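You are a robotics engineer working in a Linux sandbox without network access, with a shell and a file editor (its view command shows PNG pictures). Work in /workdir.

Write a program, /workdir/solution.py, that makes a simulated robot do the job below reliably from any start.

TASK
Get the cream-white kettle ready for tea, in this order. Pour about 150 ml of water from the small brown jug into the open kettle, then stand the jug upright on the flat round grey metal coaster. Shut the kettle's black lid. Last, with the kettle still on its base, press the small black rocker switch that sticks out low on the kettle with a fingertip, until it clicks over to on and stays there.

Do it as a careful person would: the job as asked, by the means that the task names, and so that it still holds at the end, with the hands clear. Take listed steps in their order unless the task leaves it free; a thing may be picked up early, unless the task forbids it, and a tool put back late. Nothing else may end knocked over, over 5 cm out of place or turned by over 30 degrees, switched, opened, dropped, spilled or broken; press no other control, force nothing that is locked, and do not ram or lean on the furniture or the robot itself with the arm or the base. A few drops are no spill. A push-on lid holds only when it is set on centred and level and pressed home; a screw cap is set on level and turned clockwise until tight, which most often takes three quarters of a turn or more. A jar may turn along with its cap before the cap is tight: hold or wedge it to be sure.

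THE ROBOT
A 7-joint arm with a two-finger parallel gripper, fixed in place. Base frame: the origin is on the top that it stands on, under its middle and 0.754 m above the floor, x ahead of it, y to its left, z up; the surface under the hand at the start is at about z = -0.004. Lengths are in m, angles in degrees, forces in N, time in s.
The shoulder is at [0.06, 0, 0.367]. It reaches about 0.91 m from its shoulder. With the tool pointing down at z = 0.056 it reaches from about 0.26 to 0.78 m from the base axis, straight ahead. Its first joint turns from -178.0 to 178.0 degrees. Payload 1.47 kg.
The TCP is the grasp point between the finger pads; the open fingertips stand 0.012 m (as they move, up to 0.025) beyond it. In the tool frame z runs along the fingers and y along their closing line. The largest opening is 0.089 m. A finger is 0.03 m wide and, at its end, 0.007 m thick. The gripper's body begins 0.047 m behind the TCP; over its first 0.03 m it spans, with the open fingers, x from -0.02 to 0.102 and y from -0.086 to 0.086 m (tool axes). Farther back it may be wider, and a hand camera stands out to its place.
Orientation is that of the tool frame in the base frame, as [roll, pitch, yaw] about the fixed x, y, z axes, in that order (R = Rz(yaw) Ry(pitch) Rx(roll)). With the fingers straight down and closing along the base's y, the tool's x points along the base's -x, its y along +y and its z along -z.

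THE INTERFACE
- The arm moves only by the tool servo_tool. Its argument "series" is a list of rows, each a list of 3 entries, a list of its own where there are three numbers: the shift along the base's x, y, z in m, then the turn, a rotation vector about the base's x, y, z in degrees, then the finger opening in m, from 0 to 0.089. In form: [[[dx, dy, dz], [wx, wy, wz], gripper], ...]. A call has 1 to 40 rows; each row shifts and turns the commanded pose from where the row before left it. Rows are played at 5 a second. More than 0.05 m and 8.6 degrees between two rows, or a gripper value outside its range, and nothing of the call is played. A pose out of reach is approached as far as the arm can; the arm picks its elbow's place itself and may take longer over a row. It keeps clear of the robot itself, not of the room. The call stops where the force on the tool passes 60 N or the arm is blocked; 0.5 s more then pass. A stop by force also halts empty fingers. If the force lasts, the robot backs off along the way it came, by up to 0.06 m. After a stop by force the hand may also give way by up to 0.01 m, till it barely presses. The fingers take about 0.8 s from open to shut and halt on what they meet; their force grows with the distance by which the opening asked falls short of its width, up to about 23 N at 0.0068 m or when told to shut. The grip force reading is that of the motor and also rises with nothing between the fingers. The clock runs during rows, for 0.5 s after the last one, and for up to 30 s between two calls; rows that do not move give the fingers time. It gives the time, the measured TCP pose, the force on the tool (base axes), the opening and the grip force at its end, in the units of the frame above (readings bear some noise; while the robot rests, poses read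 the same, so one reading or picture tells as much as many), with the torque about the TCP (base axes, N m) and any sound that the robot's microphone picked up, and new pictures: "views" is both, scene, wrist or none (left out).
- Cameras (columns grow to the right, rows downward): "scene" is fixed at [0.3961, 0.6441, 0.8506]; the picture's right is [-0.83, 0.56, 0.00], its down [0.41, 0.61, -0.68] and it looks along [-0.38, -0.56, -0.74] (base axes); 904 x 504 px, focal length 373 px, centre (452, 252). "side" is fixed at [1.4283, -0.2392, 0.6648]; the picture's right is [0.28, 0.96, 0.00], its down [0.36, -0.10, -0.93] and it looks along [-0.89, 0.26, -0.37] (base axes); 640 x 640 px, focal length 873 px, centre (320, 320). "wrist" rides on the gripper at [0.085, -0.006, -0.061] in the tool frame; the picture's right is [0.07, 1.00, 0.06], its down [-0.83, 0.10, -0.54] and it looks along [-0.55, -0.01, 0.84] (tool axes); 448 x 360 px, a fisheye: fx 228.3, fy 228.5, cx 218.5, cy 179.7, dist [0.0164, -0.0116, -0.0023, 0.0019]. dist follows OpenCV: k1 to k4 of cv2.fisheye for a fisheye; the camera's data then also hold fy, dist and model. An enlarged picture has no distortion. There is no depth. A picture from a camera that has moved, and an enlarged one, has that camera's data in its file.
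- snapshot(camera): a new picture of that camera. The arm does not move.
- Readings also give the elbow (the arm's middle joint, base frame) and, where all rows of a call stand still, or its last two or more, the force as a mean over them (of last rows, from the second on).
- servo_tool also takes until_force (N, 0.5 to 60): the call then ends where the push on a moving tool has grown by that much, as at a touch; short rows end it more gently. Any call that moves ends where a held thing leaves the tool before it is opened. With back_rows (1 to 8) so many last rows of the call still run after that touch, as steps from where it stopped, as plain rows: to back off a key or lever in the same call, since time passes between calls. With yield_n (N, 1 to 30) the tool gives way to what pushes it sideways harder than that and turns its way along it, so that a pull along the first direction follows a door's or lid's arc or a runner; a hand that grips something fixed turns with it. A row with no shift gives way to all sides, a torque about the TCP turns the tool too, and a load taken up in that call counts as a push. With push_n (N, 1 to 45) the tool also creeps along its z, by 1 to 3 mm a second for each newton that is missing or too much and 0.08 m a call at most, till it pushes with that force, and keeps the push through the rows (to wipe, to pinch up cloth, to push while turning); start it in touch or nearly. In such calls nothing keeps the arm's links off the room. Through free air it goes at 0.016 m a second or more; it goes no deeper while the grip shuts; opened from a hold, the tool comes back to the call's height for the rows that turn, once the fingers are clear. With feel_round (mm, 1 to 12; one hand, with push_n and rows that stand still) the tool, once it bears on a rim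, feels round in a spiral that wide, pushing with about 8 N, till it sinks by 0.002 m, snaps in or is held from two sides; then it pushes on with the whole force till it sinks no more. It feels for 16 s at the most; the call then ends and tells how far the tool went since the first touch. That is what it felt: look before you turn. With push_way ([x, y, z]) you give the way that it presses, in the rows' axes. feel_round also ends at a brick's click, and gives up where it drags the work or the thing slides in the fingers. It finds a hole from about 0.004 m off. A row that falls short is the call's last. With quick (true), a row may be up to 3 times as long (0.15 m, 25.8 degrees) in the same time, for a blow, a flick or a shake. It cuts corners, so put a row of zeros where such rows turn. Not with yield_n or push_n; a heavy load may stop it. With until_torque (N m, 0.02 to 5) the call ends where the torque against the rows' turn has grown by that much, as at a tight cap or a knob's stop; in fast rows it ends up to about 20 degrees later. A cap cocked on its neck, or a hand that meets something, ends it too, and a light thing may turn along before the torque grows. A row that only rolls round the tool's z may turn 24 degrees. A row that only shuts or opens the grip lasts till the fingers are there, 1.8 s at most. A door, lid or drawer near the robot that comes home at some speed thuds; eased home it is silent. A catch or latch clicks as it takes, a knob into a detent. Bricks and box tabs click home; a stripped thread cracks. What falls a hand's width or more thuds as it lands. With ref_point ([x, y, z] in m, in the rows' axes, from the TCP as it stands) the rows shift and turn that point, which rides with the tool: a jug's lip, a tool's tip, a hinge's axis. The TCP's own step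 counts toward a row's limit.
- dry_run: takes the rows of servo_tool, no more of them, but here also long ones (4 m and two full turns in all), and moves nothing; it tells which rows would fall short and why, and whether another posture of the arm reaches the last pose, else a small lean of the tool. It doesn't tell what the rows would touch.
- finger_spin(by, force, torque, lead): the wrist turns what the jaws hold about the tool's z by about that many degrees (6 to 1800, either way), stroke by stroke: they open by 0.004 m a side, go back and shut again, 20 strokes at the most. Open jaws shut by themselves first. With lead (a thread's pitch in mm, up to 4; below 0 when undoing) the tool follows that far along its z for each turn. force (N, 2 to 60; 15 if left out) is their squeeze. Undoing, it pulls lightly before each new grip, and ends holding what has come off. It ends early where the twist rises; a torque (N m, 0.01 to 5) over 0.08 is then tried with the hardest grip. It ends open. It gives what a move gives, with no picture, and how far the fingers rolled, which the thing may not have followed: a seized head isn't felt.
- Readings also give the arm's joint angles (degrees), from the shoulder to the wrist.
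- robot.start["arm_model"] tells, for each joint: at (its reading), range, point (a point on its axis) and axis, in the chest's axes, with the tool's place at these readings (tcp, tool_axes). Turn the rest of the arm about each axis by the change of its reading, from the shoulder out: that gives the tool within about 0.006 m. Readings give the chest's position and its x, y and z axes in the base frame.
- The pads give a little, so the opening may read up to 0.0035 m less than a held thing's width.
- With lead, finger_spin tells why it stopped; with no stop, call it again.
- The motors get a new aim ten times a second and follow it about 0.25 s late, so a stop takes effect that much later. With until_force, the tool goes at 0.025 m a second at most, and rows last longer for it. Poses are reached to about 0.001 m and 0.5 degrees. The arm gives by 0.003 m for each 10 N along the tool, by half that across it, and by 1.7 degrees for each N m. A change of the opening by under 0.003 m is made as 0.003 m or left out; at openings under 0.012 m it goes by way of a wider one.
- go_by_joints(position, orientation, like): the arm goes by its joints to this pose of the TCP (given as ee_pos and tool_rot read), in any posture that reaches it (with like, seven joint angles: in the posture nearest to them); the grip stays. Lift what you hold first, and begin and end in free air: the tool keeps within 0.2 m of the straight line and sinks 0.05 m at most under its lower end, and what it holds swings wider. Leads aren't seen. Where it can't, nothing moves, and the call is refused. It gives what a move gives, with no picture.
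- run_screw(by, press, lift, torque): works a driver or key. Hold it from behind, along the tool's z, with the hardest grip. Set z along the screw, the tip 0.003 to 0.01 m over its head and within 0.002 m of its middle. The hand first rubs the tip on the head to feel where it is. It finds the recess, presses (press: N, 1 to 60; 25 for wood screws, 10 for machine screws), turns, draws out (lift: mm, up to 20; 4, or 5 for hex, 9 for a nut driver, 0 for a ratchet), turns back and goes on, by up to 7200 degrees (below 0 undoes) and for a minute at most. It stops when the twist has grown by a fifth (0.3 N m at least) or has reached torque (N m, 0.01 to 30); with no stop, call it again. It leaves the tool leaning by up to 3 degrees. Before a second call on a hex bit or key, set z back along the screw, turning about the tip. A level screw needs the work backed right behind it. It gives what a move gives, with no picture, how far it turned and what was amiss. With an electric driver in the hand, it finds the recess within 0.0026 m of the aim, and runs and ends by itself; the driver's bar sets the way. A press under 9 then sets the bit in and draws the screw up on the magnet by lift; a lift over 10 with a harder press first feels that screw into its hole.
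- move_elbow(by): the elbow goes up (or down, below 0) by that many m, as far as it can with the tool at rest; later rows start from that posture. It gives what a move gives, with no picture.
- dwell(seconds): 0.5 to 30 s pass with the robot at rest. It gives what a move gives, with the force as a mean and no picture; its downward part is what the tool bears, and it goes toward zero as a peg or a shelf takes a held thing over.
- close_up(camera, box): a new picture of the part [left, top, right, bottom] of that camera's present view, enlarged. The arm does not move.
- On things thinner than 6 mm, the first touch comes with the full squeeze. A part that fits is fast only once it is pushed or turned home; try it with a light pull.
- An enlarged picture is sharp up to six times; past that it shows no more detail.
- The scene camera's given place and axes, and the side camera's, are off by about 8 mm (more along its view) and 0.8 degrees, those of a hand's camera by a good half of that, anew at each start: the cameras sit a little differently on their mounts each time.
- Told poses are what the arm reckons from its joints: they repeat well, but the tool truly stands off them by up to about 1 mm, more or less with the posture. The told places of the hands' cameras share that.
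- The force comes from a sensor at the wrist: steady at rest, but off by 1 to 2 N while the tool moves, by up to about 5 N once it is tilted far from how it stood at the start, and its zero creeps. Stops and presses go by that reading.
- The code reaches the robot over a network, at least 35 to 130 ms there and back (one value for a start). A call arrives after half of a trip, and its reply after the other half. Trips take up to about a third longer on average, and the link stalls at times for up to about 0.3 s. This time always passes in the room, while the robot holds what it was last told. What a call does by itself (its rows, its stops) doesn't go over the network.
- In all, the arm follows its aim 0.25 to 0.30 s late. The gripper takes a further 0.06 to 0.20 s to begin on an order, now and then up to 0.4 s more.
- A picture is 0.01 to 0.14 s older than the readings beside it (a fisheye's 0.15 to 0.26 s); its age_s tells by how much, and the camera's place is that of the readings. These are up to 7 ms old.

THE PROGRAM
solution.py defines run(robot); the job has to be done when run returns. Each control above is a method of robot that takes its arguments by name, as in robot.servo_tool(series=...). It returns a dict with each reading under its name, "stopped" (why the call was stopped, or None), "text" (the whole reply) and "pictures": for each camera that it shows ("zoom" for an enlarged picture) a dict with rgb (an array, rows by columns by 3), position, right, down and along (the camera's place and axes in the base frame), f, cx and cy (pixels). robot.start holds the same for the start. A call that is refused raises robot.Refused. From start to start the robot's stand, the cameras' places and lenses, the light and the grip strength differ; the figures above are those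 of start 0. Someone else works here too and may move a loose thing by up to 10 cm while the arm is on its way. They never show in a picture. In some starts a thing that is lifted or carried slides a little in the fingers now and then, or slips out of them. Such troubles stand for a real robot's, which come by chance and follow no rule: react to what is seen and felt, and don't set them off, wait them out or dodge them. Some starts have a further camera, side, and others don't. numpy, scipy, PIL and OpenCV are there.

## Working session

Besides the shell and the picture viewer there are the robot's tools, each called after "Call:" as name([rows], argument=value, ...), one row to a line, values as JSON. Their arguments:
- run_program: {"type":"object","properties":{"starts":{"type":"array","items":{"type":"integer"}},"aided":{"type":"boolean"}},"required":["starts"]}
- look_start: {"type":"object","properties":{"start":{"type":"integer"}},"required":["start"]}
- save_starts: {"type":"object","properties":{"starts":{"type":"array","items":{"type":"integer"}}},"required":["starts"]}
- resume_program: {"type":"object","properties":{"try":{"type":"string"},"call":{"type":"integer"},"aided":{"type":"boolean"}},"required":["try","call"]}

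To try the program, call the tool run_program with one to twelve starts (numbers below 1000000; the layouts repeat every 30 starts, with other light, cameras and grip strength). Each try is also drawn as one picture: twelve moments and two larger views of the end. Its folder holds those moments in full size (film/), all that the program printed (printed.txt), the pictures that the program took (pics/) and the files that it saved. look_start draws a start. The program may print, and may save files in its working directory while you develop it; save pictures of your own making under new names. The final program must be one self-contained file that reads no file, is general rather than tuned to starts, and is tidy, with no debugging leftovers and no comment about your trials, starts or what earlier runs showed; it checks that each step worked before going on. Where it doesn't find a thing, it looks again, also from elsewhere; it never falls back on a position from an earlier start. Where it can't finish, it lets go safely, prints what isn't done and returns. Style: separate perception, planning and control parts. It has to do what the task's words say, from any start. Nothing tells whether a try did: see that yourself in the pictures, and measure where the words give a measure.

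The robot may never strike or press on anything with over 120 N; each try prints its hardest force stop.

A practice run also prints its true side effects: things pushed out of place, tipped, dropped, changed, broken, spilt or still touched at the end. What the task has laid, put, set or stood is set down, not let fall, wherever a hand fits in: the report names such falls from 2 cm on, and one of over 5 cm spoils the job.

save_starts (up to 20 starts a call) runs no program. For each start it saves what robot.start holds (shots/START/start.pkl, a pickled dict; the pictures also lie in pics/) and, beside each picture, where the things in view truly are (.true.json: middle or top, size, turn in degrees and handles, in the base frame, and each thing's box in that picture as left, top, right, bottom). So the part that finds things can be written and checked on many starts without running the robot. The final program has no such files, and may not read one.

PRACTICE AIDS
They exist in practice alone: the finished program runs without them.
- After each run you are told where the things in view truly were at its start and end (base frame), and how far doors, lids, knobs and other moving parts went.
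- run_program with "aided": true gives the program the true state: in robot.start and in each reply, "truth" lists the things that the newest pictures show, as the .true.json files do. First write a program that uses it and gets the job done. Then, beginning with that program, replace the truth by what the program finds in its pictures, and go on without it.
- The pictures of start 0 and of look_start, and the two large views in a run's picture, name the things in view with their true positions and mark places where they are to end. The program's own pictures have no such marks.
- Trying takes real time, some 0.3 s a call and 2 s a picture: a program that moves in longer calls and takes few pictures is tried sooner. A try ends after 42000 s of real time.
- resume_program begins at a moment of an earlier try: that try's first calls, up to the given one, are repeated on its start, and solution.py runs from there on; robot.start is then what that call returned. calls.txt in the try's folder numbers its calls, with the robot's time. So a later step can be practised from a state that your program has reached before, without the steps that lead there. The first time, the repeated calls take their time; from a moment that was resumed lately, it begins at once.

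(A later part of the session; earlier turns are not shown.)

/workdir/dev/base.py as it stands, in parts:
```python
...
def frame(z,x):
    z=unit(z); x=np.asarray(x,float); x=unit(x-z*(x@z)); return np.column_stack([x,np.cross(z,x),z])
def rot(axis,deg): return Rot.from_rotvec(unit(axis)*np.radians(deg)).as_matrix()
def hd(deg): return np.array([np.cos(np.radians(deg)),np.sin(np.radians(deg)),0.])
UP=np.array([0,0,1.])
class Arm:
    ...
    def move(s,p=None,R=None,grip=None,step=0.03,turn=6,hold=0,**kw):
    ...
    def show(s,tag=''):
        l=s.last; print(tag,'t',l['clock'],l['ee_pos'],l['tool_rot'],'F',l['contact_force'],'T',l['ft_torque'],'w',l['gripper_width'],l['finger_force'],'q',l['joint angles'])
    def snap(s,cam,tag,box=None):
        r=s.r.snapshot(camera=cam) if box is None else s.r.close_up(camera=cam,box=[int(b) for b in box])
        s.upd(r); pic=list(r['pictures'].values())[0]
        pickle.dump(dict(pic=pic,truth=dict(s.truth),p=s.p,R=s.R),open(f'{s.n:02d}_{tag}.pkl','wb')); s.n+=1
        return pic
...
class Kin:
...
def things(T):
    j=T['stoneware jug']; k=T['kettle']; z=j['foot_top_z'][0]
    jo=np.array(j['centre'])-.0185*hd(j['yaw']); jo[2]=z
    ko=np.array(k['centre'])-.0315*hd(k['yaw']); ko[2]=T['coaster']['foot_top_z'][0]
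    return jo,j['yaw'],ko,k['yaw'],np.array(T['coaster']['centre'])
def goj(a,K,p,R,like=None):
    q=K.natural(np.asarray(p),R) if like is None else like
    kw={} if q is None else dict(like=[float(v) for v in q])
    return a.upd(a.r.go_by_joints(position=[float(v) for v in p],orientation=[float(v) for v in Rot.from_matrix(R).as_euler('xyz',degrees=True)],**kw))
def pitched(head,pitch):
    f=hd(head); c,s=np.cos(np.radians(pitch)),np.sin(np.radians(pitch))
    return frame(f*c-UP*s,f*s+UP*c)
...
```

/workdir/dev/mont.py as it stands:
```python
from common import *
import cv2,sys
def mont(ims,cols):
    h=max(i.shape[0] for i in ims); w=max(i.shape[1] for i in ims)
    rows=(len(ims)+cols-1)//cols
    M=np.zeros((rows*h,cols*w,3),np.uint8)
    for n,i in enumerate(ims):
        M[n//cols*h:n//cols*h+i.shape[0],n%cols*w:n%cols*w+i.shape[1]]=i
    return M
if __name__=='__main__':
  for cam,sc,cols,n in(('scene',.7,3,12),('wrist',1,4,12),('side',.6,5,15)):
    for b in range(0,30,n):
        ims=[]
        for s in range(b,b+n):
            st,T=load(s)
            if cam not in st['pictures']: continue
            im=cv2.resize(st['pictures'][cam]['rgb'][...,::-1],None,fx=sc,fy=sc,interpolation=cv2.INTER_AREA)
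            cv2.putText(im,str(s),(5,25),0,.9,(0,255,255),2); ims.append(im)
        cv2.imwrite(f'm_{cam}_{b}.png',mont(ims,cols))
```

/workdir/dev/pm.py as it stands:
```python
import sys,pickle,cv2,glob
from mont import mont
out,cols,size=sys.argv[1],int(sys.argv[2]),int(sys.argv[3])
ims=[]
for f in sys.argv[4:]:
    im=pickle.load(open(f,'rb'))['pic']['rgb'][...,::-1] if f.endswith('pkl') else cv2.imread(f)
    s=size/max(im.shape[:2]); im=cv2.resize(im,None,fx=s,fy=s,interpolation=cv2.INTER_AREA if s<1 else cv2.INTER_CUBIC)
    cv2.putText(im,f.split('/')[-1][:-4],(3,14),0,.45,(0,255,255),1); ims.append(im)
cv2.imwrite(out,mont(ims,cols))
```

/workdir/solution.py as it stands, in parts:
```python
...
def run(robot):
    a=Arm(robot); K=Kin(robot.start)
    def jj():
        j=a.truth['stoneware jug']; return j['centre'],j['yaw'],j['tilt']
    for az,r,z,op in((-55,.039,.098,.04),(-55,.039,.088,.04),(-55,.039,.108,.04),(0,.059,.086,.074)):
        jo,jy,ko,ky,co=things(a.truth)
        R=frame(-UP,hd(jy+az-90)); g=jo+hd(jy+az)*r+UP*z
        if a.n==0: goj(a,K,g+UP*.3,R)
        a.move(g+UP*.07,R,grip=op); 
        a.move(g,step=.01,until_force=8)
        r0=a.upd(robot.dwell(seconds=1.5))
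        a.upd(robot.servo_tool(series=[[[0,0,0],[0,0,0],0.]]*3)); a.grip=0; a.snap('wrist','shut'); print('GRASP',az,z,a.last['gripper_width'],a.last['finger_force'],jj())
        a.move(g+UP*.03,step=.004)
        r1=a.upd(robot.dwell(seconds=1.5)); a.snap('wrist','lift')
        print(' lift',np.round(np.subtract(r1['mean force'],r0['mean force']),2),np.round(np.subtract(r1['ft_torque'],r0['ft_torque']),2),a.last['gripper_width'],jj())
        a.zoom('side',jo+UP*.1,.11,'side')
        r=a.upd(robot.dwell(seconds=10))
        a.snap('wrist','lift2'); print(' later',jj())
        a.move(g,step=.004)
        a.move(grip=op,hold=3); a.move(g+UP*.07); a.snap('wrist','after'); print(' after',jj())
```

Call:
run_program(starts=[12,2], aided=true)

```text
start 12: the program ran to its end; ended at 127 s after 61 calls; force stops 0; side effects: none; picture: runs/005_start12/film.png
truly, at the start (base frame, m): stoneware jug middle [0.543, 0.174, 0.049], turned -168.0 degrees; kettle middle [0.33, 0.094, 0.107], turned 180.0 degrees; coaster middle [0.592, -0.021, -0.005], turned -177.0 degrees; kettle lid middle [0.308, 0.094, 0.266], turned to 82.0 degrees (shut 0.0, open 82.0); kettle switch middle [0.306, 0.191, 0.032], turned to 0.0 degrees (shut 0.0, open 14.0); vinegar bottle cap middle [0.274, -0.249, 0.187], turned 139.0 degrees
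truly, at the end (base frame, m): stoneware jug middle [0.545, 0.184, 0.049], turned -169.0 degrees; kettle middle [0.33, 0.094, 0.107], turned 180.0 degrees; coaster middle [0.592, -0.021, -0.005], turned -177.0 degrees; kettle lid middle [0.308, 0.094, 0.266], turned to 82.0 degrees (shut 0.0, open 82.0); kettle switch middle [0.306, 0.191, 0.032], turned to 0.0 degrees (shut 0.0, open 14.0); kettle base middle [0.358, 0.09, 0.005], turned 180.0 degrees; kettle base cord middle [0.272, 0.021, 0.004]; kettle base plug middle [0.181, 0.043, 0.015], turned 174.0 degrees
truly, parts that move: kettle lid turns from 0 (shut) to 82 (open) degrees: 82 at the start, 82 to 82 on the way, 82 at the end; kettle switch turns from 0 (shut) to 14 (open) degrees: 0 at the start, 0 to 0 on the way, 0 at the end
GRASP -55 0.098 0.0116 24.5 ([0.543, 0.174, 0.049], -168.0, 1)
 lift [-0.22 -0.17 -7.08] [ 0.2   0.1  -0.02] 0.0106 ([0.542, 0.175, 0.078], -168.0, 4)
 later ([0.542, 0.175, 0.078], -168.0, 4)
 after ([0.544, 0.177, 0.049], -169.0, 0)
GRASP -55 0.088 0.0109 24.9 ([0.543, 0.177, 0.049], -168.0, 1)
 lift [ 0.06  0.1  -7.14] [ 0.18  0.18 -0.01] 0.0109 ([0.545, 0.176, 0.079], -168.0, 2)
 later ([0.545, 0.176, 0.079], -168.0, 2)
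 after ([0.546, 0.177, 0.049], -169.0, 0)
GRASP -55 0.108 0.0116 25.1 ([0.547, 0.177, 0.049], -167.0, 1)
 lift [ 0.04  0.12 -7.09] [0.13 0.12 0.  ] 0.0083 ([0.541, 0.182, 0.074], -167.0, 9)
 later ([0.541, 0.182, 0.074], -167.0, 9)
 after ([0.544, 0.183, 0.049], -168.0, 0)
GRASP 0 0.086 0.0495 24.5 ([0.544, 0.183, 0.049], -169.0, 0)
 lift [-0.02 -0.09 -7.18] [-0.05  0.35 -0.01] 0.0495 ([0.543, 0.182, 0.079], -169.0, 0)
 later ([0.543, 0.182, 0.079], -169.0, 0)
 after ([0.545, 0.184, 0.049], -169.0, 0)

start 2: the program ran to its end; ended at 122 s after 61 calls; force stops 0; side effects: none; picture: runs/005_start2/film.png
truly, at the start (base frame, m): stoneware jug middle [0.401, -0.332, 0.047], turned 156.0 degrees; kettle middle [0.147, -0.242, 0.105], turned 138.0 degrees; coaster middle [0.258, -0.49, -0.007], turned 129.0 degrees; kettle lid middle [0.13, -0.228, 0.263], turned to 81.8 degrees (shut 0.0, open 82.0); kettle switch middle [0.193, -0.154, 0.029], turned to 0.0 degrees (shut 0.0, open 14.0)
truly, at the end (base frame, m): stoneware jug middle [0.417, -0.341, 0.047], turned 154.0 degrees; kettle middle [0.147, -0.242, 0.105], turned 138.0 degrees; coaster middle [0.258, -0.49, -0.007], turned 129.0 degrees; kettle lid middle [0.13, -0.228, 0.263], turned to 81.8 degrees (shut 0.0, open 82.0); kettle switch middle [0.193, -0.154, 0.029], turned to 0.0 degrees (shut 0.0, open 14.0); kettle base middle [0.171, -0.268, 0.003], turned 138.0 degrees; kettle base cord middle [0.04, -0.261, 0.001]
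truly, parts that move: kettle lid turns from 0 (shut) to 82 (open) degrees: 81.8 at the start, 81.8 to 81.8 on the way, 81.8 at the end; kettle switch turns from 0 (shut) to 14 (open) degrees: 0 at the start, 0 to 0 on the way, 0 at the end
GRASP -55 0.098 0.0116 27.1 ([0.402, -0.332, 0.047], 157.0, 1)
 lift [-0.19  0.06 -7.16] [ 0.21 -0.02  0.  ] 0.0104 ([0.401, -0.328, 0.072], 157.0, 5)
 later ([0.401, -0.328, 0.072], 157.0, 5)
 after ([0.404, -0.335, 0.047], 157.0, 0)
GRASP -55 0.088 0.0108 28.1 ([0.405, -0.335, 0.047], 158.0, 1)
 lift [-0.07  0.18 -7.01] [0.23 0.02 0.  ] 0.0108 ([0.404, -0.335, 0.076], 158.0, 1)
 later ([0.404, -0.335, 0.076], 158.0, 1)
 after ([0.406, -0.335, 0.047], 158.0, 0)
GRASP -55 0.108 0.012 27.8 ([0.406, -0.334, 0.047], 159.0, 1)
 lift [ 0.24  0.17 -6.87] [0.14 0.04 0.  ] 0.008 ([0.404, -0.325, 0.07], 159.0, 13)
 later ([0.404, -0.325, 0.07], 159.0, 13)
 after ([0.411, -0.338, 0.047], 158.0, 0)
GRASP 0 0.086 0.0496 27.4 ([0.411, -0.338, 0.047], 158.0, 0)
 lift [ 0.05  0.11 -7.26] [ 0.13  0.33 -0.01] 0.0496 ([0.41, -0.338, 0.076], 158.0, 0)
 later ([0.41, -0.338, 0.076], 158.0, 0)
 after ([0.417, -0.341, 0.047], 154.0, 0)
```

```bash
cd /workdir; python3 dev/pm.py dev/v.png 4 448 runs/005_start12/{06,07,16,17}*.pkl runs/005_start2/{06,07,16,17}*.pkl; 
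```

```text
(no output)
```

View /workdir/dev/v.png

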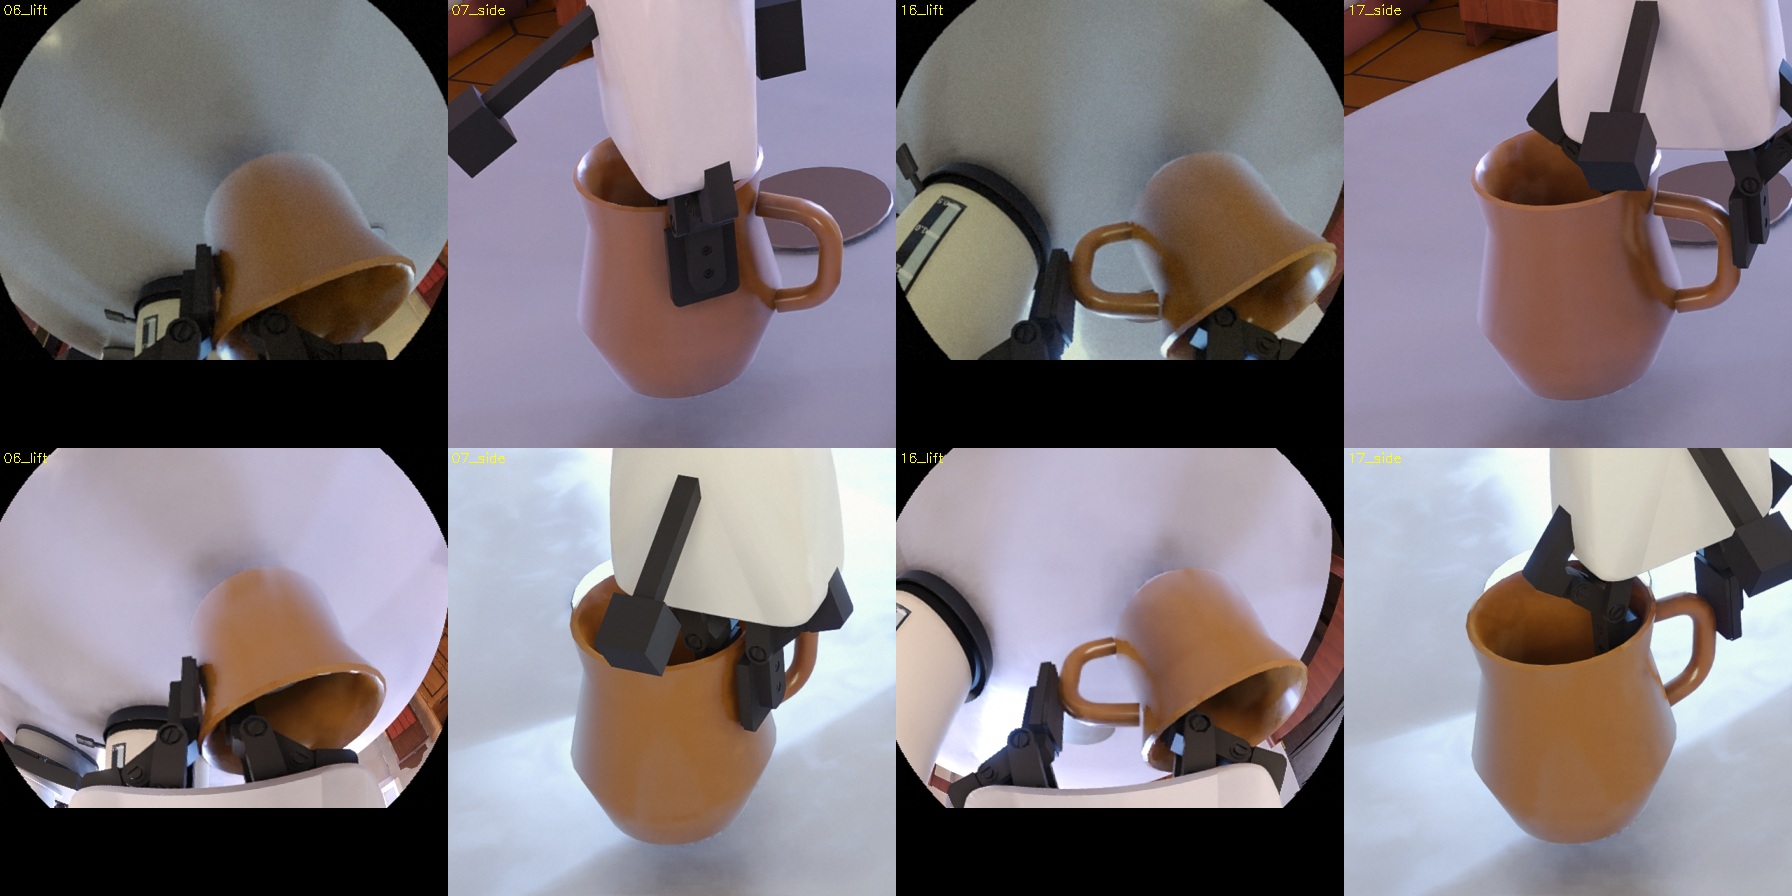

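```bash
cd /workdir; cat >> dev/base.py <<'E'
def follow(a,poses,hold=0,**kw):
    p,R=a.p,a.R; rows=[]
    for p1,R1 in poses:
        d=p1-p; w=Rot.from_matrix(R1@R.T).as_rotvec(degrees=True)
        n=int(max(1,np.ceil(np.linalg.norm(d)/.03),np.ceil(np.linalg.norm(w)/6)))
        rows+=[[list(d/n),list(w/n),a.grip]]*n; p,R=p1,R1
    rows+=[[[0,0,0],[0,0,0],a.grip]]*hold
    while rows:
        r=a.upd(a.r.servo_tool(series=rows[:40],**kw)); rows=rows[40:]
        if r['stopped']: print('STOP',r['stopped']); break
    return r
STD={'stopped','text','clock','ee_pos','tool_rot','contact_force','mean force','ft_torque','gripper_width','finger_force','joint angles','elbow','chest position','chest axes','truth','pictures'}
_u=Arm.upd
def upd(s,r):
    ex={k:v for k,v in r.items() if k not in STD and not k.startswith('joints allow')}
    ls=[l for l in r['text'].split('\n') if l.split(':')[0] not in STD and not l.startswith('joints allow')] if 'ee_pos' in r else []
    if ex or ls: print('EXTRA',r.get('clock'),ex,ls)
    return _u(s,r)
Arm.upd=upd
E
cat dev/base.py > solution.py; cat >> solution.py <<'E'
def run(robot):
    a=Arm(robot); K=Kin(robot.start)
    def jj():
        j=a.truth['stoneware jug']; return j['centre'],j['yaw'],j['tilt']
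    jo,jy,ko,ky,co=things(a.truth)
    F=hd(ky+180); L=np.cross(UP,F)
    R=frame(-UP,hd(jy-90)); g=jo+hd(jy)*.059+UP*.088
    Rv=pitched(jy-90,60)
    goj(a,K,jo+UP*.35,Rv); a.snap('wrist','top0')
    a.move(jo+UP*.17-hd(jy-90)*.045); a.snap('wrist','top1')
    jo,jy,ko,ky,co=things(a.truth);R=frame(-UP,hd(jy-90)); g=jo+hd(jy)*.059+UP*.088
    a.move(g+UP*.07,R,grip=.07); a.snap('wrist','pre')
    jo,jy,ko,ky,co=things(a.truth);R=frame(-UP,hd(jy-90)); g=jo+hd(jy)*.059+UP*.088
    a.move(g+UP*.07,R,grip=.07)
    a.move(g,step=.01,until_force=8); a.show('at')
    r0=a.upd(robot.dwell(seconds=1.5))
    a.upd(robot.servo_tool(series=[[[0,0,0],[0,0,0],0.]]*3)); a.grip=0
    a.move(g+UP*.03,step=.005); a.move(g+UP*.25,step=.015); a.show('up')
    def pour(t):
        h=np.interp(t,[0,30,50,60,75,90],[.135,.11,.065,.05,.035,.03])
        lip=ko+UP*(.213+h)+L*.02+F*.008
        Rt=rot(F,t)
        return lip+Rt@(L*.104-UP*.023),Rt@frame(-UP,F)
    a.move(pour(0)[0]+F*.05,pour(0)[1],step=.012,turn=4)
    a.move(*pour(0),step=.012,turn=4); 
    def rep(t):
        r=a.upd(robot.dwell(seconds=3)); a.snap('wrist',f't{t}'); print(t,r['clock'],r['mean force'],r['ft_torque'],r['gripper_width'],jj(),r['joint angles'])
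    print(r0['mean force']); rep(0)
    t0=0
    for t in [15,30,40,45,50,53,56,59,62,65,68,71,74,77,80,71,62,53,45,30,15,0]:
        follow(a,[pour(x) for x in np.linspace(t0,t,abs(t-t0)+1)[1:]],hold=10); t0=t; rep(t)
    a.move(a.p+F*.2,step=.015)
    a.snap('wrist','c0'); co=things(a.truth)[4]
    d=co+L*.059+UP*.09
    a.move([d[0],d[1],a.p[2]],step=.015); a.snap('wrist','c1')
    a.move(d+UP*.1,step=.015); a.snap('wrist','c2'); co=things(a.truth)[4]; d=co+L*.059+UP*.09
    a.move(d+UP*.02,step=.015); a.snap('wrist','c3')
    a.move(d-UP*.01,step=.002,until_force=4); a.show('down')
    a.move(grip=.07,hold=3); a.move(d+UP*.07); a.snap('wrist','c4')
    a.move(co+UP*.17-F*.045,pitched(ky+180,70)); a.snap('wrist','top2'); 
    a.move(a.p+UP*.25,grip=0)
    R=frame(-UP,F); H=ko-F*.0615+UP*.215
    def lid(t):
        c,s=np.cos(np.radians(t)),np.sin(np.radians(t))
        return H+(F*c+UP*s)*.108+(UP*c-F*s)*.008-F*.015+UP*.025,R
    a.move(lid(100)[0]+UP*.06,R); a.snap('wrist','lid0'); a.show()
    a.move(lid(100)[0],step=.01,until_force=6)
    t0=100
    for t in (80,70,50,30,15,5):
        follow(a,[lid(x) for x in np.linspace(t0,t,6)[1:]],until_force=12); t0=t; a.snap('wrist',f'lid{t}'); print(t,a.last['contact_force'],a.truth['kettle lid'],a.truth['kettle']['centre'])
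    for f in (10,20):
        a.move(a.p-UP*.03,step=.002,until_force=f); a.show('press'); a.snap('wrist','lidp'); print(a.truth['kettle lid']['now'])
    a.move(a.p+UP*.1); a.snap('wrist','lidq'); print(a.truth['kettle lid'])
    sw=np.array(a.truth['kettle switch']['handles'][0]); out=hd(ky-60)
    R=frame(-UP-out*.1,np.cross(out,UP))
    a.move(sw+UP*.33,R); a.snap('wrist','sw0')
    a.move(sw+UP*.06+out*.004,step=.02); a.snap('wrist','sw1'); a.show()
    for i in range(8):
        a.move(sw+UP*(.028-.002*i)+out*.004,step=.002,hold=3,until_force=10); a.snap('wrist','sw2'); print(a.p,a.last['contact_force'],a.truth['kettle switch']['now'],a.truth['kettle']['tilt'])
    a.move(a.p+UP*.04); a.snap('wrist','sw3'); a.move(a.p+UP*.25)
E
```

```text
(no output)
```

Call:
run_program(starts=[12], aided=true)

```text
start 12: the program ran to its end; ended at 281 s after 141 calls; force stops 0; side effects: none; picture: runs/006_start12/film.png
truly, at the start (base frame, m): stoneware jug middle [0.543, 0.174, 0.049], turned -168.0 degrees; kettle middle [0.33, 0.094, 0.107], turned 180.0 degrees; coaster middle [0.592, -0.021, -0.005], turned -177.0 degrees; kettle lid middle [0.308, 0.094, 0.266], turned to 82.0 degrees (shut 0.0, open 82.0); kettle switch middle [0.306, 0.191, 0.032], turned to 0.0 degrees (shut 0.0, open 14.0); vinegar bottle cap middle [0.274, -0.249, 0.187], turned 139.0 degrees
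truly, at the end (base frame, m): stoneware jug middle [0.593, -0.002, 0.053], turned 90.0 degrees; kettle middle [0.328, 0.094, 0.107], turned 180.0 degrees; coaster middle [0.592, -0.021, -0.005], turned -177.0 degrees; kettle lid middle [0.356, 0.093, 0.208], turned to -0.0 degrees (shut 0.0, open 82.0); kettle switch middle [0.305, 0.19, 0.022], turned to 14.0 degrees (shut 0.0, open 14.0); kettle base middle [0.358, 0.09, 0.005], turned 180.0 degrees; kettle base plug middle [0.181, 0.043, 0.015], turned 174.0 degrees; kettle base cord middle [0.272, 0.021, 0.004]
truly, parts that move: kettle lid turns from 0 (shut) to 82 (open) degrees: 82 at the start, -0 to 82 on the way, -0 at the end; kettle switch turns from 0 (shut) to 14 (open) degrees: 0 at the start, 0 to 14 on the way, 14 at the end
 0.208], 'now': -0.0, 'shut_open': [0.0, 82.0]} [0.327, 0.094, 0.107]
EXTRA 251.2 {'stopped in row 5': "the force on the tool changed by as much as was asked; the commanded pose now lies on the row's line, as far along as the tool got"} ["stopped in row 5: the force on the tool changed by as much as was asked; the commanded pose now lies on the row's line, as far along as the tool got"]
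STOP stopped in row 5: the force on the tool changed by as much as was asked; the commanded pose now lies on the row's line, as far along as the tool got
press t 251.2 [0.3895, 0.094, 0.2603] [179.9, 0.0, -0.1] F [-0.2, 0.0, 1.1] T [-0.05, 0.07, 0.0] w 0.0 18.3 q [11.7, -19.6, 4.2, 148.3, 1.6, 51.4, 14.7]
EXTRA None {'taken': ''} []
-0.0
EXTRA 253.3 {'stopped in row 6': "the force on the tool changed by as much as was asked; the commanded pose now lies on the row's line, as far along as the tool got"} ["stopped in row 6: the force on the tool changed by as much as was asked; the commanded pose now lies on the row's line, as far along as the tool got"]
STOP stopped in row 6: the force on the tool changed by as much as was asked; the commanded pose now lies on the row's line, as far along as the tool got
press t 253.3 [0.3904, 0.0942, 0.26] [179.9, 0.0, -0.1] F [0.3, 0.3, 1.1] T [-0.01, 0.03, -0.01] w 0.0 19.3 q [11.7, -19.5, 4.2, 148.2, 1.6, 51.3, 14.7]
EXTRA None {'taken': ''} []
-0.0
EXTRA None {'taken': ''} []
{'name': 'kettle lid', 'centre': [0.356, 0.093, 0.208], 'handles': [[0.372, 0.094, 0.232]], 'moves': 'turns', 'axis': [-0.01, -1.0, 0.0], 'pivot': [0.298, 0.094, 0.208], 'now': -0.0, 'shut_open': [0.0, 82.0]}
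EXTRA None {'taken': ''} []
EXTRA None {'taken': ''} []
 t 260.7 [0.3007, 0.1981, 0.0951] [174.2, -0.1, 30.0] F [0.2, 0.3, 0.2] T [-0.04, 0.04, -0.01] w 0.0 18.6 q [17.0, 5.7, 21.1, 159.1, -25.9, 18.0, 32.8]
EXTRA None {'taken': ''} []
[0.3006 0.1981 0.0628] [0.3, 0.4, 0.4] 0.0 0
EXTRA None {'taken': ''} []
[0.2998 0.1985 0.0617] [0.3, 0.4, 0.2] 0.0 0
EXTRA None {'taken': ''} []
[0.2999 0.1987 0.0586] [0.3, 0.3, 1.9] 0.2 0
EXTRA None {'taken': ''} []
[0.2998 0.1983 0.0581] [-0.3, -0.6, 5.7] 0.8 0
EXTRA None {'taken': ''} []
[0.3005 0.1985 0.0542] [0.3, 0.0, 1.7] 5.5 0
EXTRA 274.0 {'heard': 'click'} ['heard: click']
EXTRA None {'taken': ''} []
[0.2997 0.1987 0.0526] [0.2, 0.3, 0.3] 14.0 0
EXTRA None {'taken': ''} []
[0.3005 0.1983 0.0516] [0.1, 0.3, 0.3] 14.0 0
EXTRA None {'taken': ''} []
[0.3001 0.1985 0.0481] [0.2, 0.4, 0.3] 14.0 0
EXTRA None {'taken': ''} []
```

```bash
cd /workdir; grep -v "EXTRA None" runs/006_start12/printed.txt | cut -c1-260 | head -50; python3 dev/pm.py dev/v.png 5 380 runs/006_start12/{00,01,02,03,07,08,09,10,12,14,16,18,26,27,28,29,30,31,32,35}_*.pkl
```

```text
at t 14.5 [0.5036, 0.1653, 0.0817] [-179.6, 0.0, 101.9] F [0.0, 0.2, 0.1] T [-0.03, 0.01, 0.0] w 0.07 0.0 q [28.4, 27.4, -7.4, 127.0, 7.9, 26.4, -87.1]
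up t 23.9 [0.5044, 0.1651, 0.3306] [-179.8, 0.1, 101.9] F [-0.1, 0.1, -6.9] T [-0.09, 0.35, 0.0] w 0.0495 24.5 q [29.1, 1.0, -8.7, 115.2, 0.1, 64.1, -81.6]
[0.04, 0.15, 0.07]
0 35.0 [-0.06, 0.16, -6.97] [0.36, 0.0, 0.0] 0.0495 ([0.37, 0.177, 0.285], 90.0, 1) [35.0, -16.7, 0.1, 135.7, 0.2, 61.2, 35.3]
15 44.5 [-0.17, 0.36, -7.26] [0.24, -0.02, -0.01] 0.0495 ([0.37, 0.189, 0.291], 90.0, 14) [36.2, -23.3, -6.7, 141.3, 12.5, 55.0, 23.3]
30 54.0 [-0.17, 0.11, -7.13] [0.18, -0.01, -0.01] 0.0495 ([0.37, 0.196, 0.3], 90.0, 30) [38.6, -29.1, -15.8, 146.3, 25.4, 52.0, 9.8]
40 62.4 [-0.57, 0.03, -7.14] [0.09, -0.05, -0.04] 0.0495 ([0.37, 0.199, 0.291], 90.0, 40) [41.0, -31.3, -23.3, 150.6, 34.7, 49.3, -1.3]
45 69.8 [-0.4, -0.1, -6.97] [0.07, -0.03, -0.05] 0.0495 ([0.37, 0.198, 0.288], 90.0, 44) [42.3, -32.0, -27.8, 152.1, 39.0, 49.3, -7.9]
50 77.2 [-0.5, -0.44, -6.9] [0.07, -0.05, -0.06] 0.0495 ([0.37, 0.198, 0.283], 90.0, 49) [43.8, -31.9, -32.4, 153.2, 43.2, 49.9, -13.7]
53 84.2 [-0.69, -0.65, -6.92] [0.04, -0.06, -0.08] 0.0495 ([0.37, 0.196, 0.284], 90.0, 52) [44.3, -32.4, -35.3, 153.8, 45.4, 50.9, -17.3]
56 91.3 [-0.7, -0.57, -6.86] [0.0, -0.04, -0.08] 0.0495 ([0.37, 0.196, 0.283], 90.0, 56) [45.8, -33.0, -38.9, 154.7, 47.6, 51.1, -21.0]
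59 98.3 [-0.77, -0.78, -6.76] [-0.02, -0.06, -0.1] 0.0495 ([0.369, 0.195, 0.283], 89.0, 59) [46.5, -32.7, -42.0, 154.8, 49.4, 52.9, -24.0]
62 105.4 [-0.9, -1.01, -6.68] [-0.01, -0.05, -0.11] 0.0495 ([0.37, 0.192, 0.283], 90.0, 61) [47.2, -32.4, -45.1, 154.9, 50.7, 54.4, -27.4]
65 112.4 [-0.95, -1.2, -6.43] [-0.04, -0.06, -0.14] 0.0495 ([0.369, 0.192, 0.285], 90.0, 65) [48.0, -32.4, -48.5, 155.0, 52.6, 56.4, -30.6]
68 119.4 [-0.98, -1.45, -5.97] [-0.07, -0.05, -0.14] 0.0495 ([0.37, 0.189, 0.285], 89.0, 67) [49.1, -31.4, -52.1, 154.7, 53.9, 58.7, -33.6]
71 126.4 [-0.99, -1.6, -5.86] [-0.07, -0.04, -0.14] 0.0495 ([0.37, 0.187, 0.286], 90.0, 70) [50.7, -31.5, -56.2, 154.8, 54.6, 60.3, -36.3]
74 133.5 [-1.2, -1.62, -5.41] [-0.14, -0.03, -0.17] 0.0495 ([0.37, 0.185, 0.288], 90.0, 73) [52.5, -30.6, -60.5, 154.4, 56.0, 63.1, -39.5]
77 140.5 [-1.15, -2.0, -5.25] [-0.14, -0.03, -0.19] 0.0495 ([0.369, 0.182, 0.289], 88.0, 76) [54.0, -29.9, -64.5, 154.2, 56.9, 65.8, -41.9]
80 147.6 [-1.29, -2.06, -4.98] [-0.18, -0.03, -0.19] 0.0495 ([0.37, 0.18, 0.292], 89.0, 79) [56.0, -29.1, -68.6, 153.6, 57.6, 68.4, -44.3]
71 155.8 [-1.11, -1.62, -5.11] [-0.09, -0.06, -0.17] 0.0495 ([0.37, 0.187, 0.287], 89.0, 70) [50.9, -30.8, -56.6, 154.3, 54.8, 61.3, -36.6]
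62 164.0 [-0.99, -1.04, -5.3] [-0.02, -0.06, -0.14] 0.0495 ([0.37, 0.193, 0.284], 90.0, 61) [47.1, -32.7, -45.1, 155.2, 51.1, 54.2, -27.8]
53 172.2 [-0.71, -0.64, -5.34] [0.04, -0.06, -0.09] 0.0495 ([0.37, 0.197, 0.284], 89.0, 52) [44.6, -32.3, -35.5, 153.8, 45.5, 50.7, -17.0]
45 180.3 [-0.47, -0.28, -5.48] [0.09, -0.05, -0.06] 0.0495 ([0.37, 0.198, 0.287], 90.0, 44) [42.1, -32.1, -27.4, 152.4, 39.1, 49.0, -7.8]
30 189.7 [-0.1, 0.11, -5.62] [0.15, -0.02, -0.01] 0.0495 ([0.37, 0.196, 0.3], 90.0, 29) [37.8, -28.8, -15.0, 146.1, 25.5, 52.1, 9.8]
15 199.2 [-0.09, 0.23, -5.46] [0.19, -0.01, -0.01] 0.0495 ([0.37, 0.19, 0.291], 90.0, 14) [35.1, -23.2, -5.9, 141.2, 13.4, 55.2, 22.4]
0 208.6 [0.1, 0.18, -5.29] [0.25, 0.03, -0.01] 0.0495 ([0.37, 0.176, 0.285], 90.0, 1) [33.1, -17.0, 1.9, 135.9, 0.5, 61.0, 34.8]
EXTRA 223.5 {'stopped in row 12': "the force on the tool changed by as much as was asked; the commanded pose now lies on the row's line, as far along as the tool got"} ["stopped in row 12: the force on the tool changed by as much as was asked; the commanded po
STOP stopped in row 12: the force on the tool changed by as much as was asked; the commanded pose now lies on the row's line, as far along as the tool got
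down t 223.5 [0.5922, 0.0386, 0.0858] [179.9, -0.1, -0.1] F [-0.1, 0.2, -4.6] T [0.24, 0.02, -0.01] w 0.0495 24.2 q [12.7, 34.5, -8.6, 113.3, 8.9, 32.7, -1.8]
 t 233.8 [0.2574, 0.0938, 0.3973] [-179.9, 0.0, -0.1] F [0.4, 0.2, 0.3] T [-0.01, 0.06, -0.01] w 0.0 18.1 q [16.2, -53.7, 5.7, 146.2, 4.7, 87.3, 19.4]
80 [0.1, 0.0, 0.2] {'name': 'kettle lid', 'centre': [0.308, 0.094, 0.266], 'handles': [[0.287, 0.094, 0.285]], 'moves': 'turns', 'axis': [-0.01, -1.0, 0.0], 'pivot': [0.3, 0.094, 0.208], 'now': 81.8, 'shut_open': [0.0, 82.0]} [0.33, 0.094, 0.107]
70 [0.2, 0.4, 0.2] {'name': 'kettle lid', 'centre': [0.308, 0.094, 0.266], 'handles': [[0.287, 0.094, 0.285]], 'moves': 'turns', 'axis': [-0.01, -1.0, 0.0], 'pivot': [0.3, 0.094, 0.208], 'now': 81.8, 'shut_open': [0.0, 82.0]} [0.33, 0.094, 0.107]
50 [3.9, -1.0, 7.5] {'name': 'kettle lid', 'centre': [0.326, 0.094, 0.26], 'handles': [[0.313, 0.094, 0.285]], 'moves': 'turns', 'axis': [-0.01, -1.0, 0.0], 'pivot': [0.299, 0.094, 0.208], 'now': 62.4, 'shut_open': [0.0, 82.0]} [0.329, 0.094, 0.107]
30 [0.1, 0.1, 0.2] {'name': 'kettle lid', 'centre': [0.355, 0.093, 0.211], 'handles': [[0.37, 0.094, 0.235]], 'moves': 'turns', 'axis': [-0.01, -1.0, 0.0], 'pivot': [0.297, 0.094, 0.208], 'now': 2.9, 'shut_open': [0.0, 82.0]} [0.327, 0.094, 0.107]
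15 [0.1, 0.3, 0.3] {'name': 'kettle lid', 'centre': [0.355, 0.093, 0.211], 'handles': [[0.37, 0.094, 0.235]], 'moves': 'turns', 'axis': [-0.01, -1.0, 0.0], 'pivot': [0.297, 0.094, 0.208], 'now': 2.9, 'shut_open': [0.0, 82.0]} [0.327, 0.094, 0.107]
EXTRA 249.4 {'heard': 'click', 'stopped in row 5': "the force on the tool changed by as much as was asked; the commanded pose now lies on the row's line, as far along as the tool got"} ['heard: click', "stopped in row 5: the force on the tool changed by as muc
STOP stopped in row 5: the force on the tool changed by as much as was asked; the commanded pose now lies on the row's line, as far along as the tool got
5 [0.0, 0.4, 0.3] {'name': 'kettle lid', 'centre': [0.355, 0.093, 0.208], 'handles': [[0.372, 0.094, 0.232]], 'moves': 'turns', 'axis': [-0.01, -1.0, 0.0], 'pivot': [0.297, 0.094, 0.208], 'now': -0.0, 'shut_open': [0.0, 82.0]} [0.327, 0.094, 0.107]
EXTRA 251.2 {'stopped in row 5': "the force on the tool changed by as much as was asked; the commanded pose now lies on the row's line, as far along as the tool got"} ["stopped in row 5: the force on the tool changed by as much as was asked; the commanded pose
STOP stopped in row 5: the force on the tool changed by as much as was asked; the commanded pose now lies on the row's line, as far along as the tool got
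press t 251.2 [0.3895, 0.094, 0.2603] [179.9, 0.0, -0.1] F [-0.2, 0.0, 1.1] T [-0.05, 0.07, 0.0] w 0.0 18.3 q [11.7, -19.6, 4.2, 148.3, 1.6, 51.4, 14.7]
-0.0
EXTRA 253.3 {'stopped in row 6': "the force on the tool changed by as much as was asked; the commanded pose now lies on the row's line, as far along as the tool got"} ["stopped in row 6: the force on the tool changed by as much as was asked; the commanded pose
STOP stopped in row 6: the force on the tool changed by as much as was asked; the commanded pose now lies on the row's line, as far along as the tool got
press t 253.3 [0.3904, 0.0942, 0.26] [179.9, 0.0, -0.1] F [0.3, 0.3, 1.1] T [-0.01, 0.03, -0.01] w 0.0 19.3 q [11.7, -19.5, 4.2, 148.2, 1.6, 51.3, 14.7]
-0.0
{'name': 'kettle lid', 'centre': [0.356, 0.093, 0.208], 'handles': [[0.372, 0.094, 0.232]], 'moves': 'turns', 'axis': [-0.01, -1.0, 0.0], 'pivot': [0.298, 0.094, 0.208], 'now': -0.0, 'shut_open': [0.0, 82.0]}
 t 260.7 [0.3007, 0.1981, 0.0951] [174.2, -0.1, 30.0] F [0.2, 0.3, 0.2] T [-0.04, 0.04, -0.01] w 0.0 18.6 q [17.0, 5.7, 21.1, 159.1, -25.9, 18.0, 32.8]
[0.3006 0.1981 0.0628] [0.3, 0.4, 0.4] 0.0 0
[0.2998 0.1985 0.0617] [0.3, 0.4, 0.2] 0.0 0
```

View /workdir/dev/v.png

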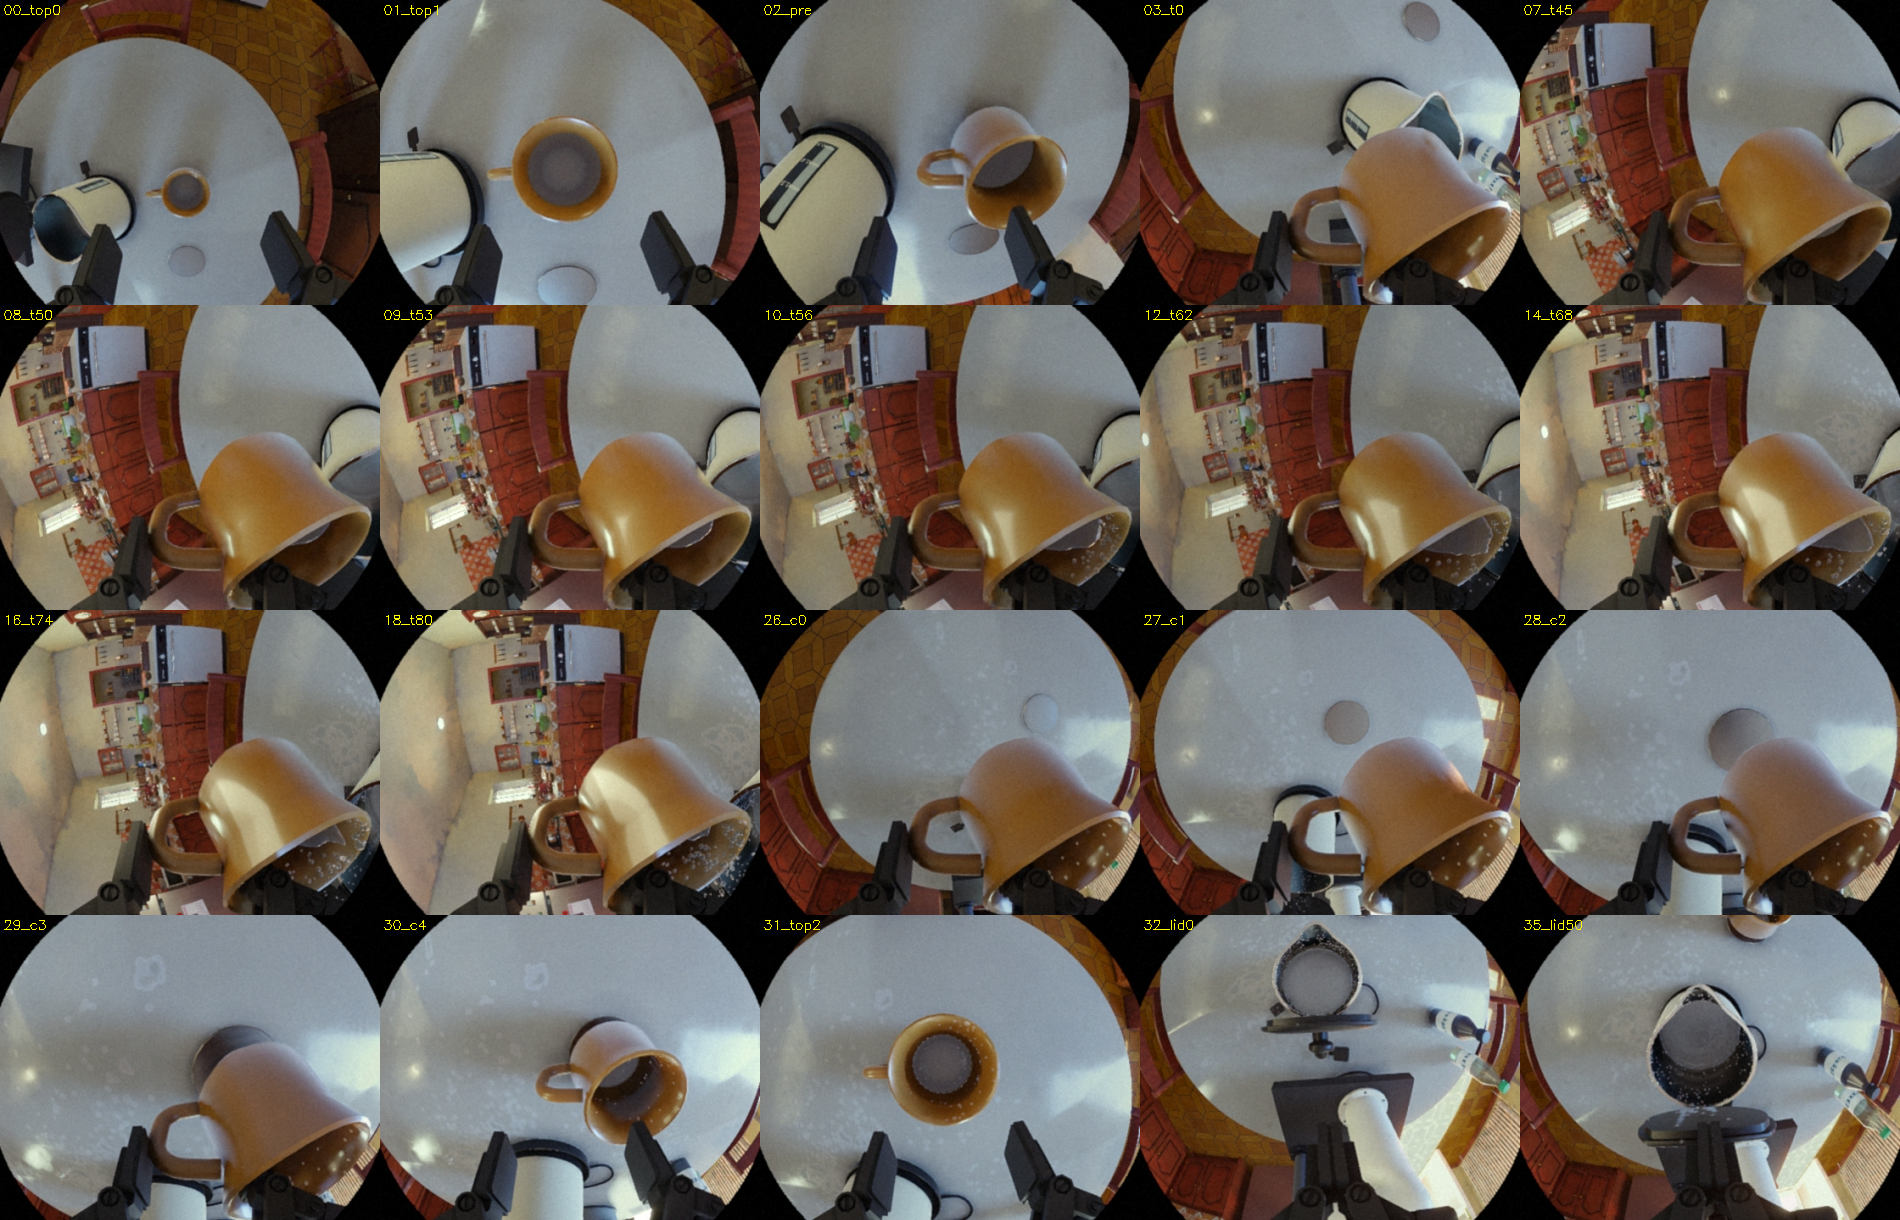

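```bash
cd /workdir; ls runs/006_start12/film; python3 dev/pm.py dev/v.png 2 904 runs/006_start12/film/0[45]* runs/006_start12/{11,15}_*.pkl
```

```text
00_0s.png
01_17s.png
02_35s.png
03_59s.png
04_81s.png
05_102s.png
06_123s.png
07_148s.png
08_177s.png
09_212s.png
10_250s.png
11_281s.png
```

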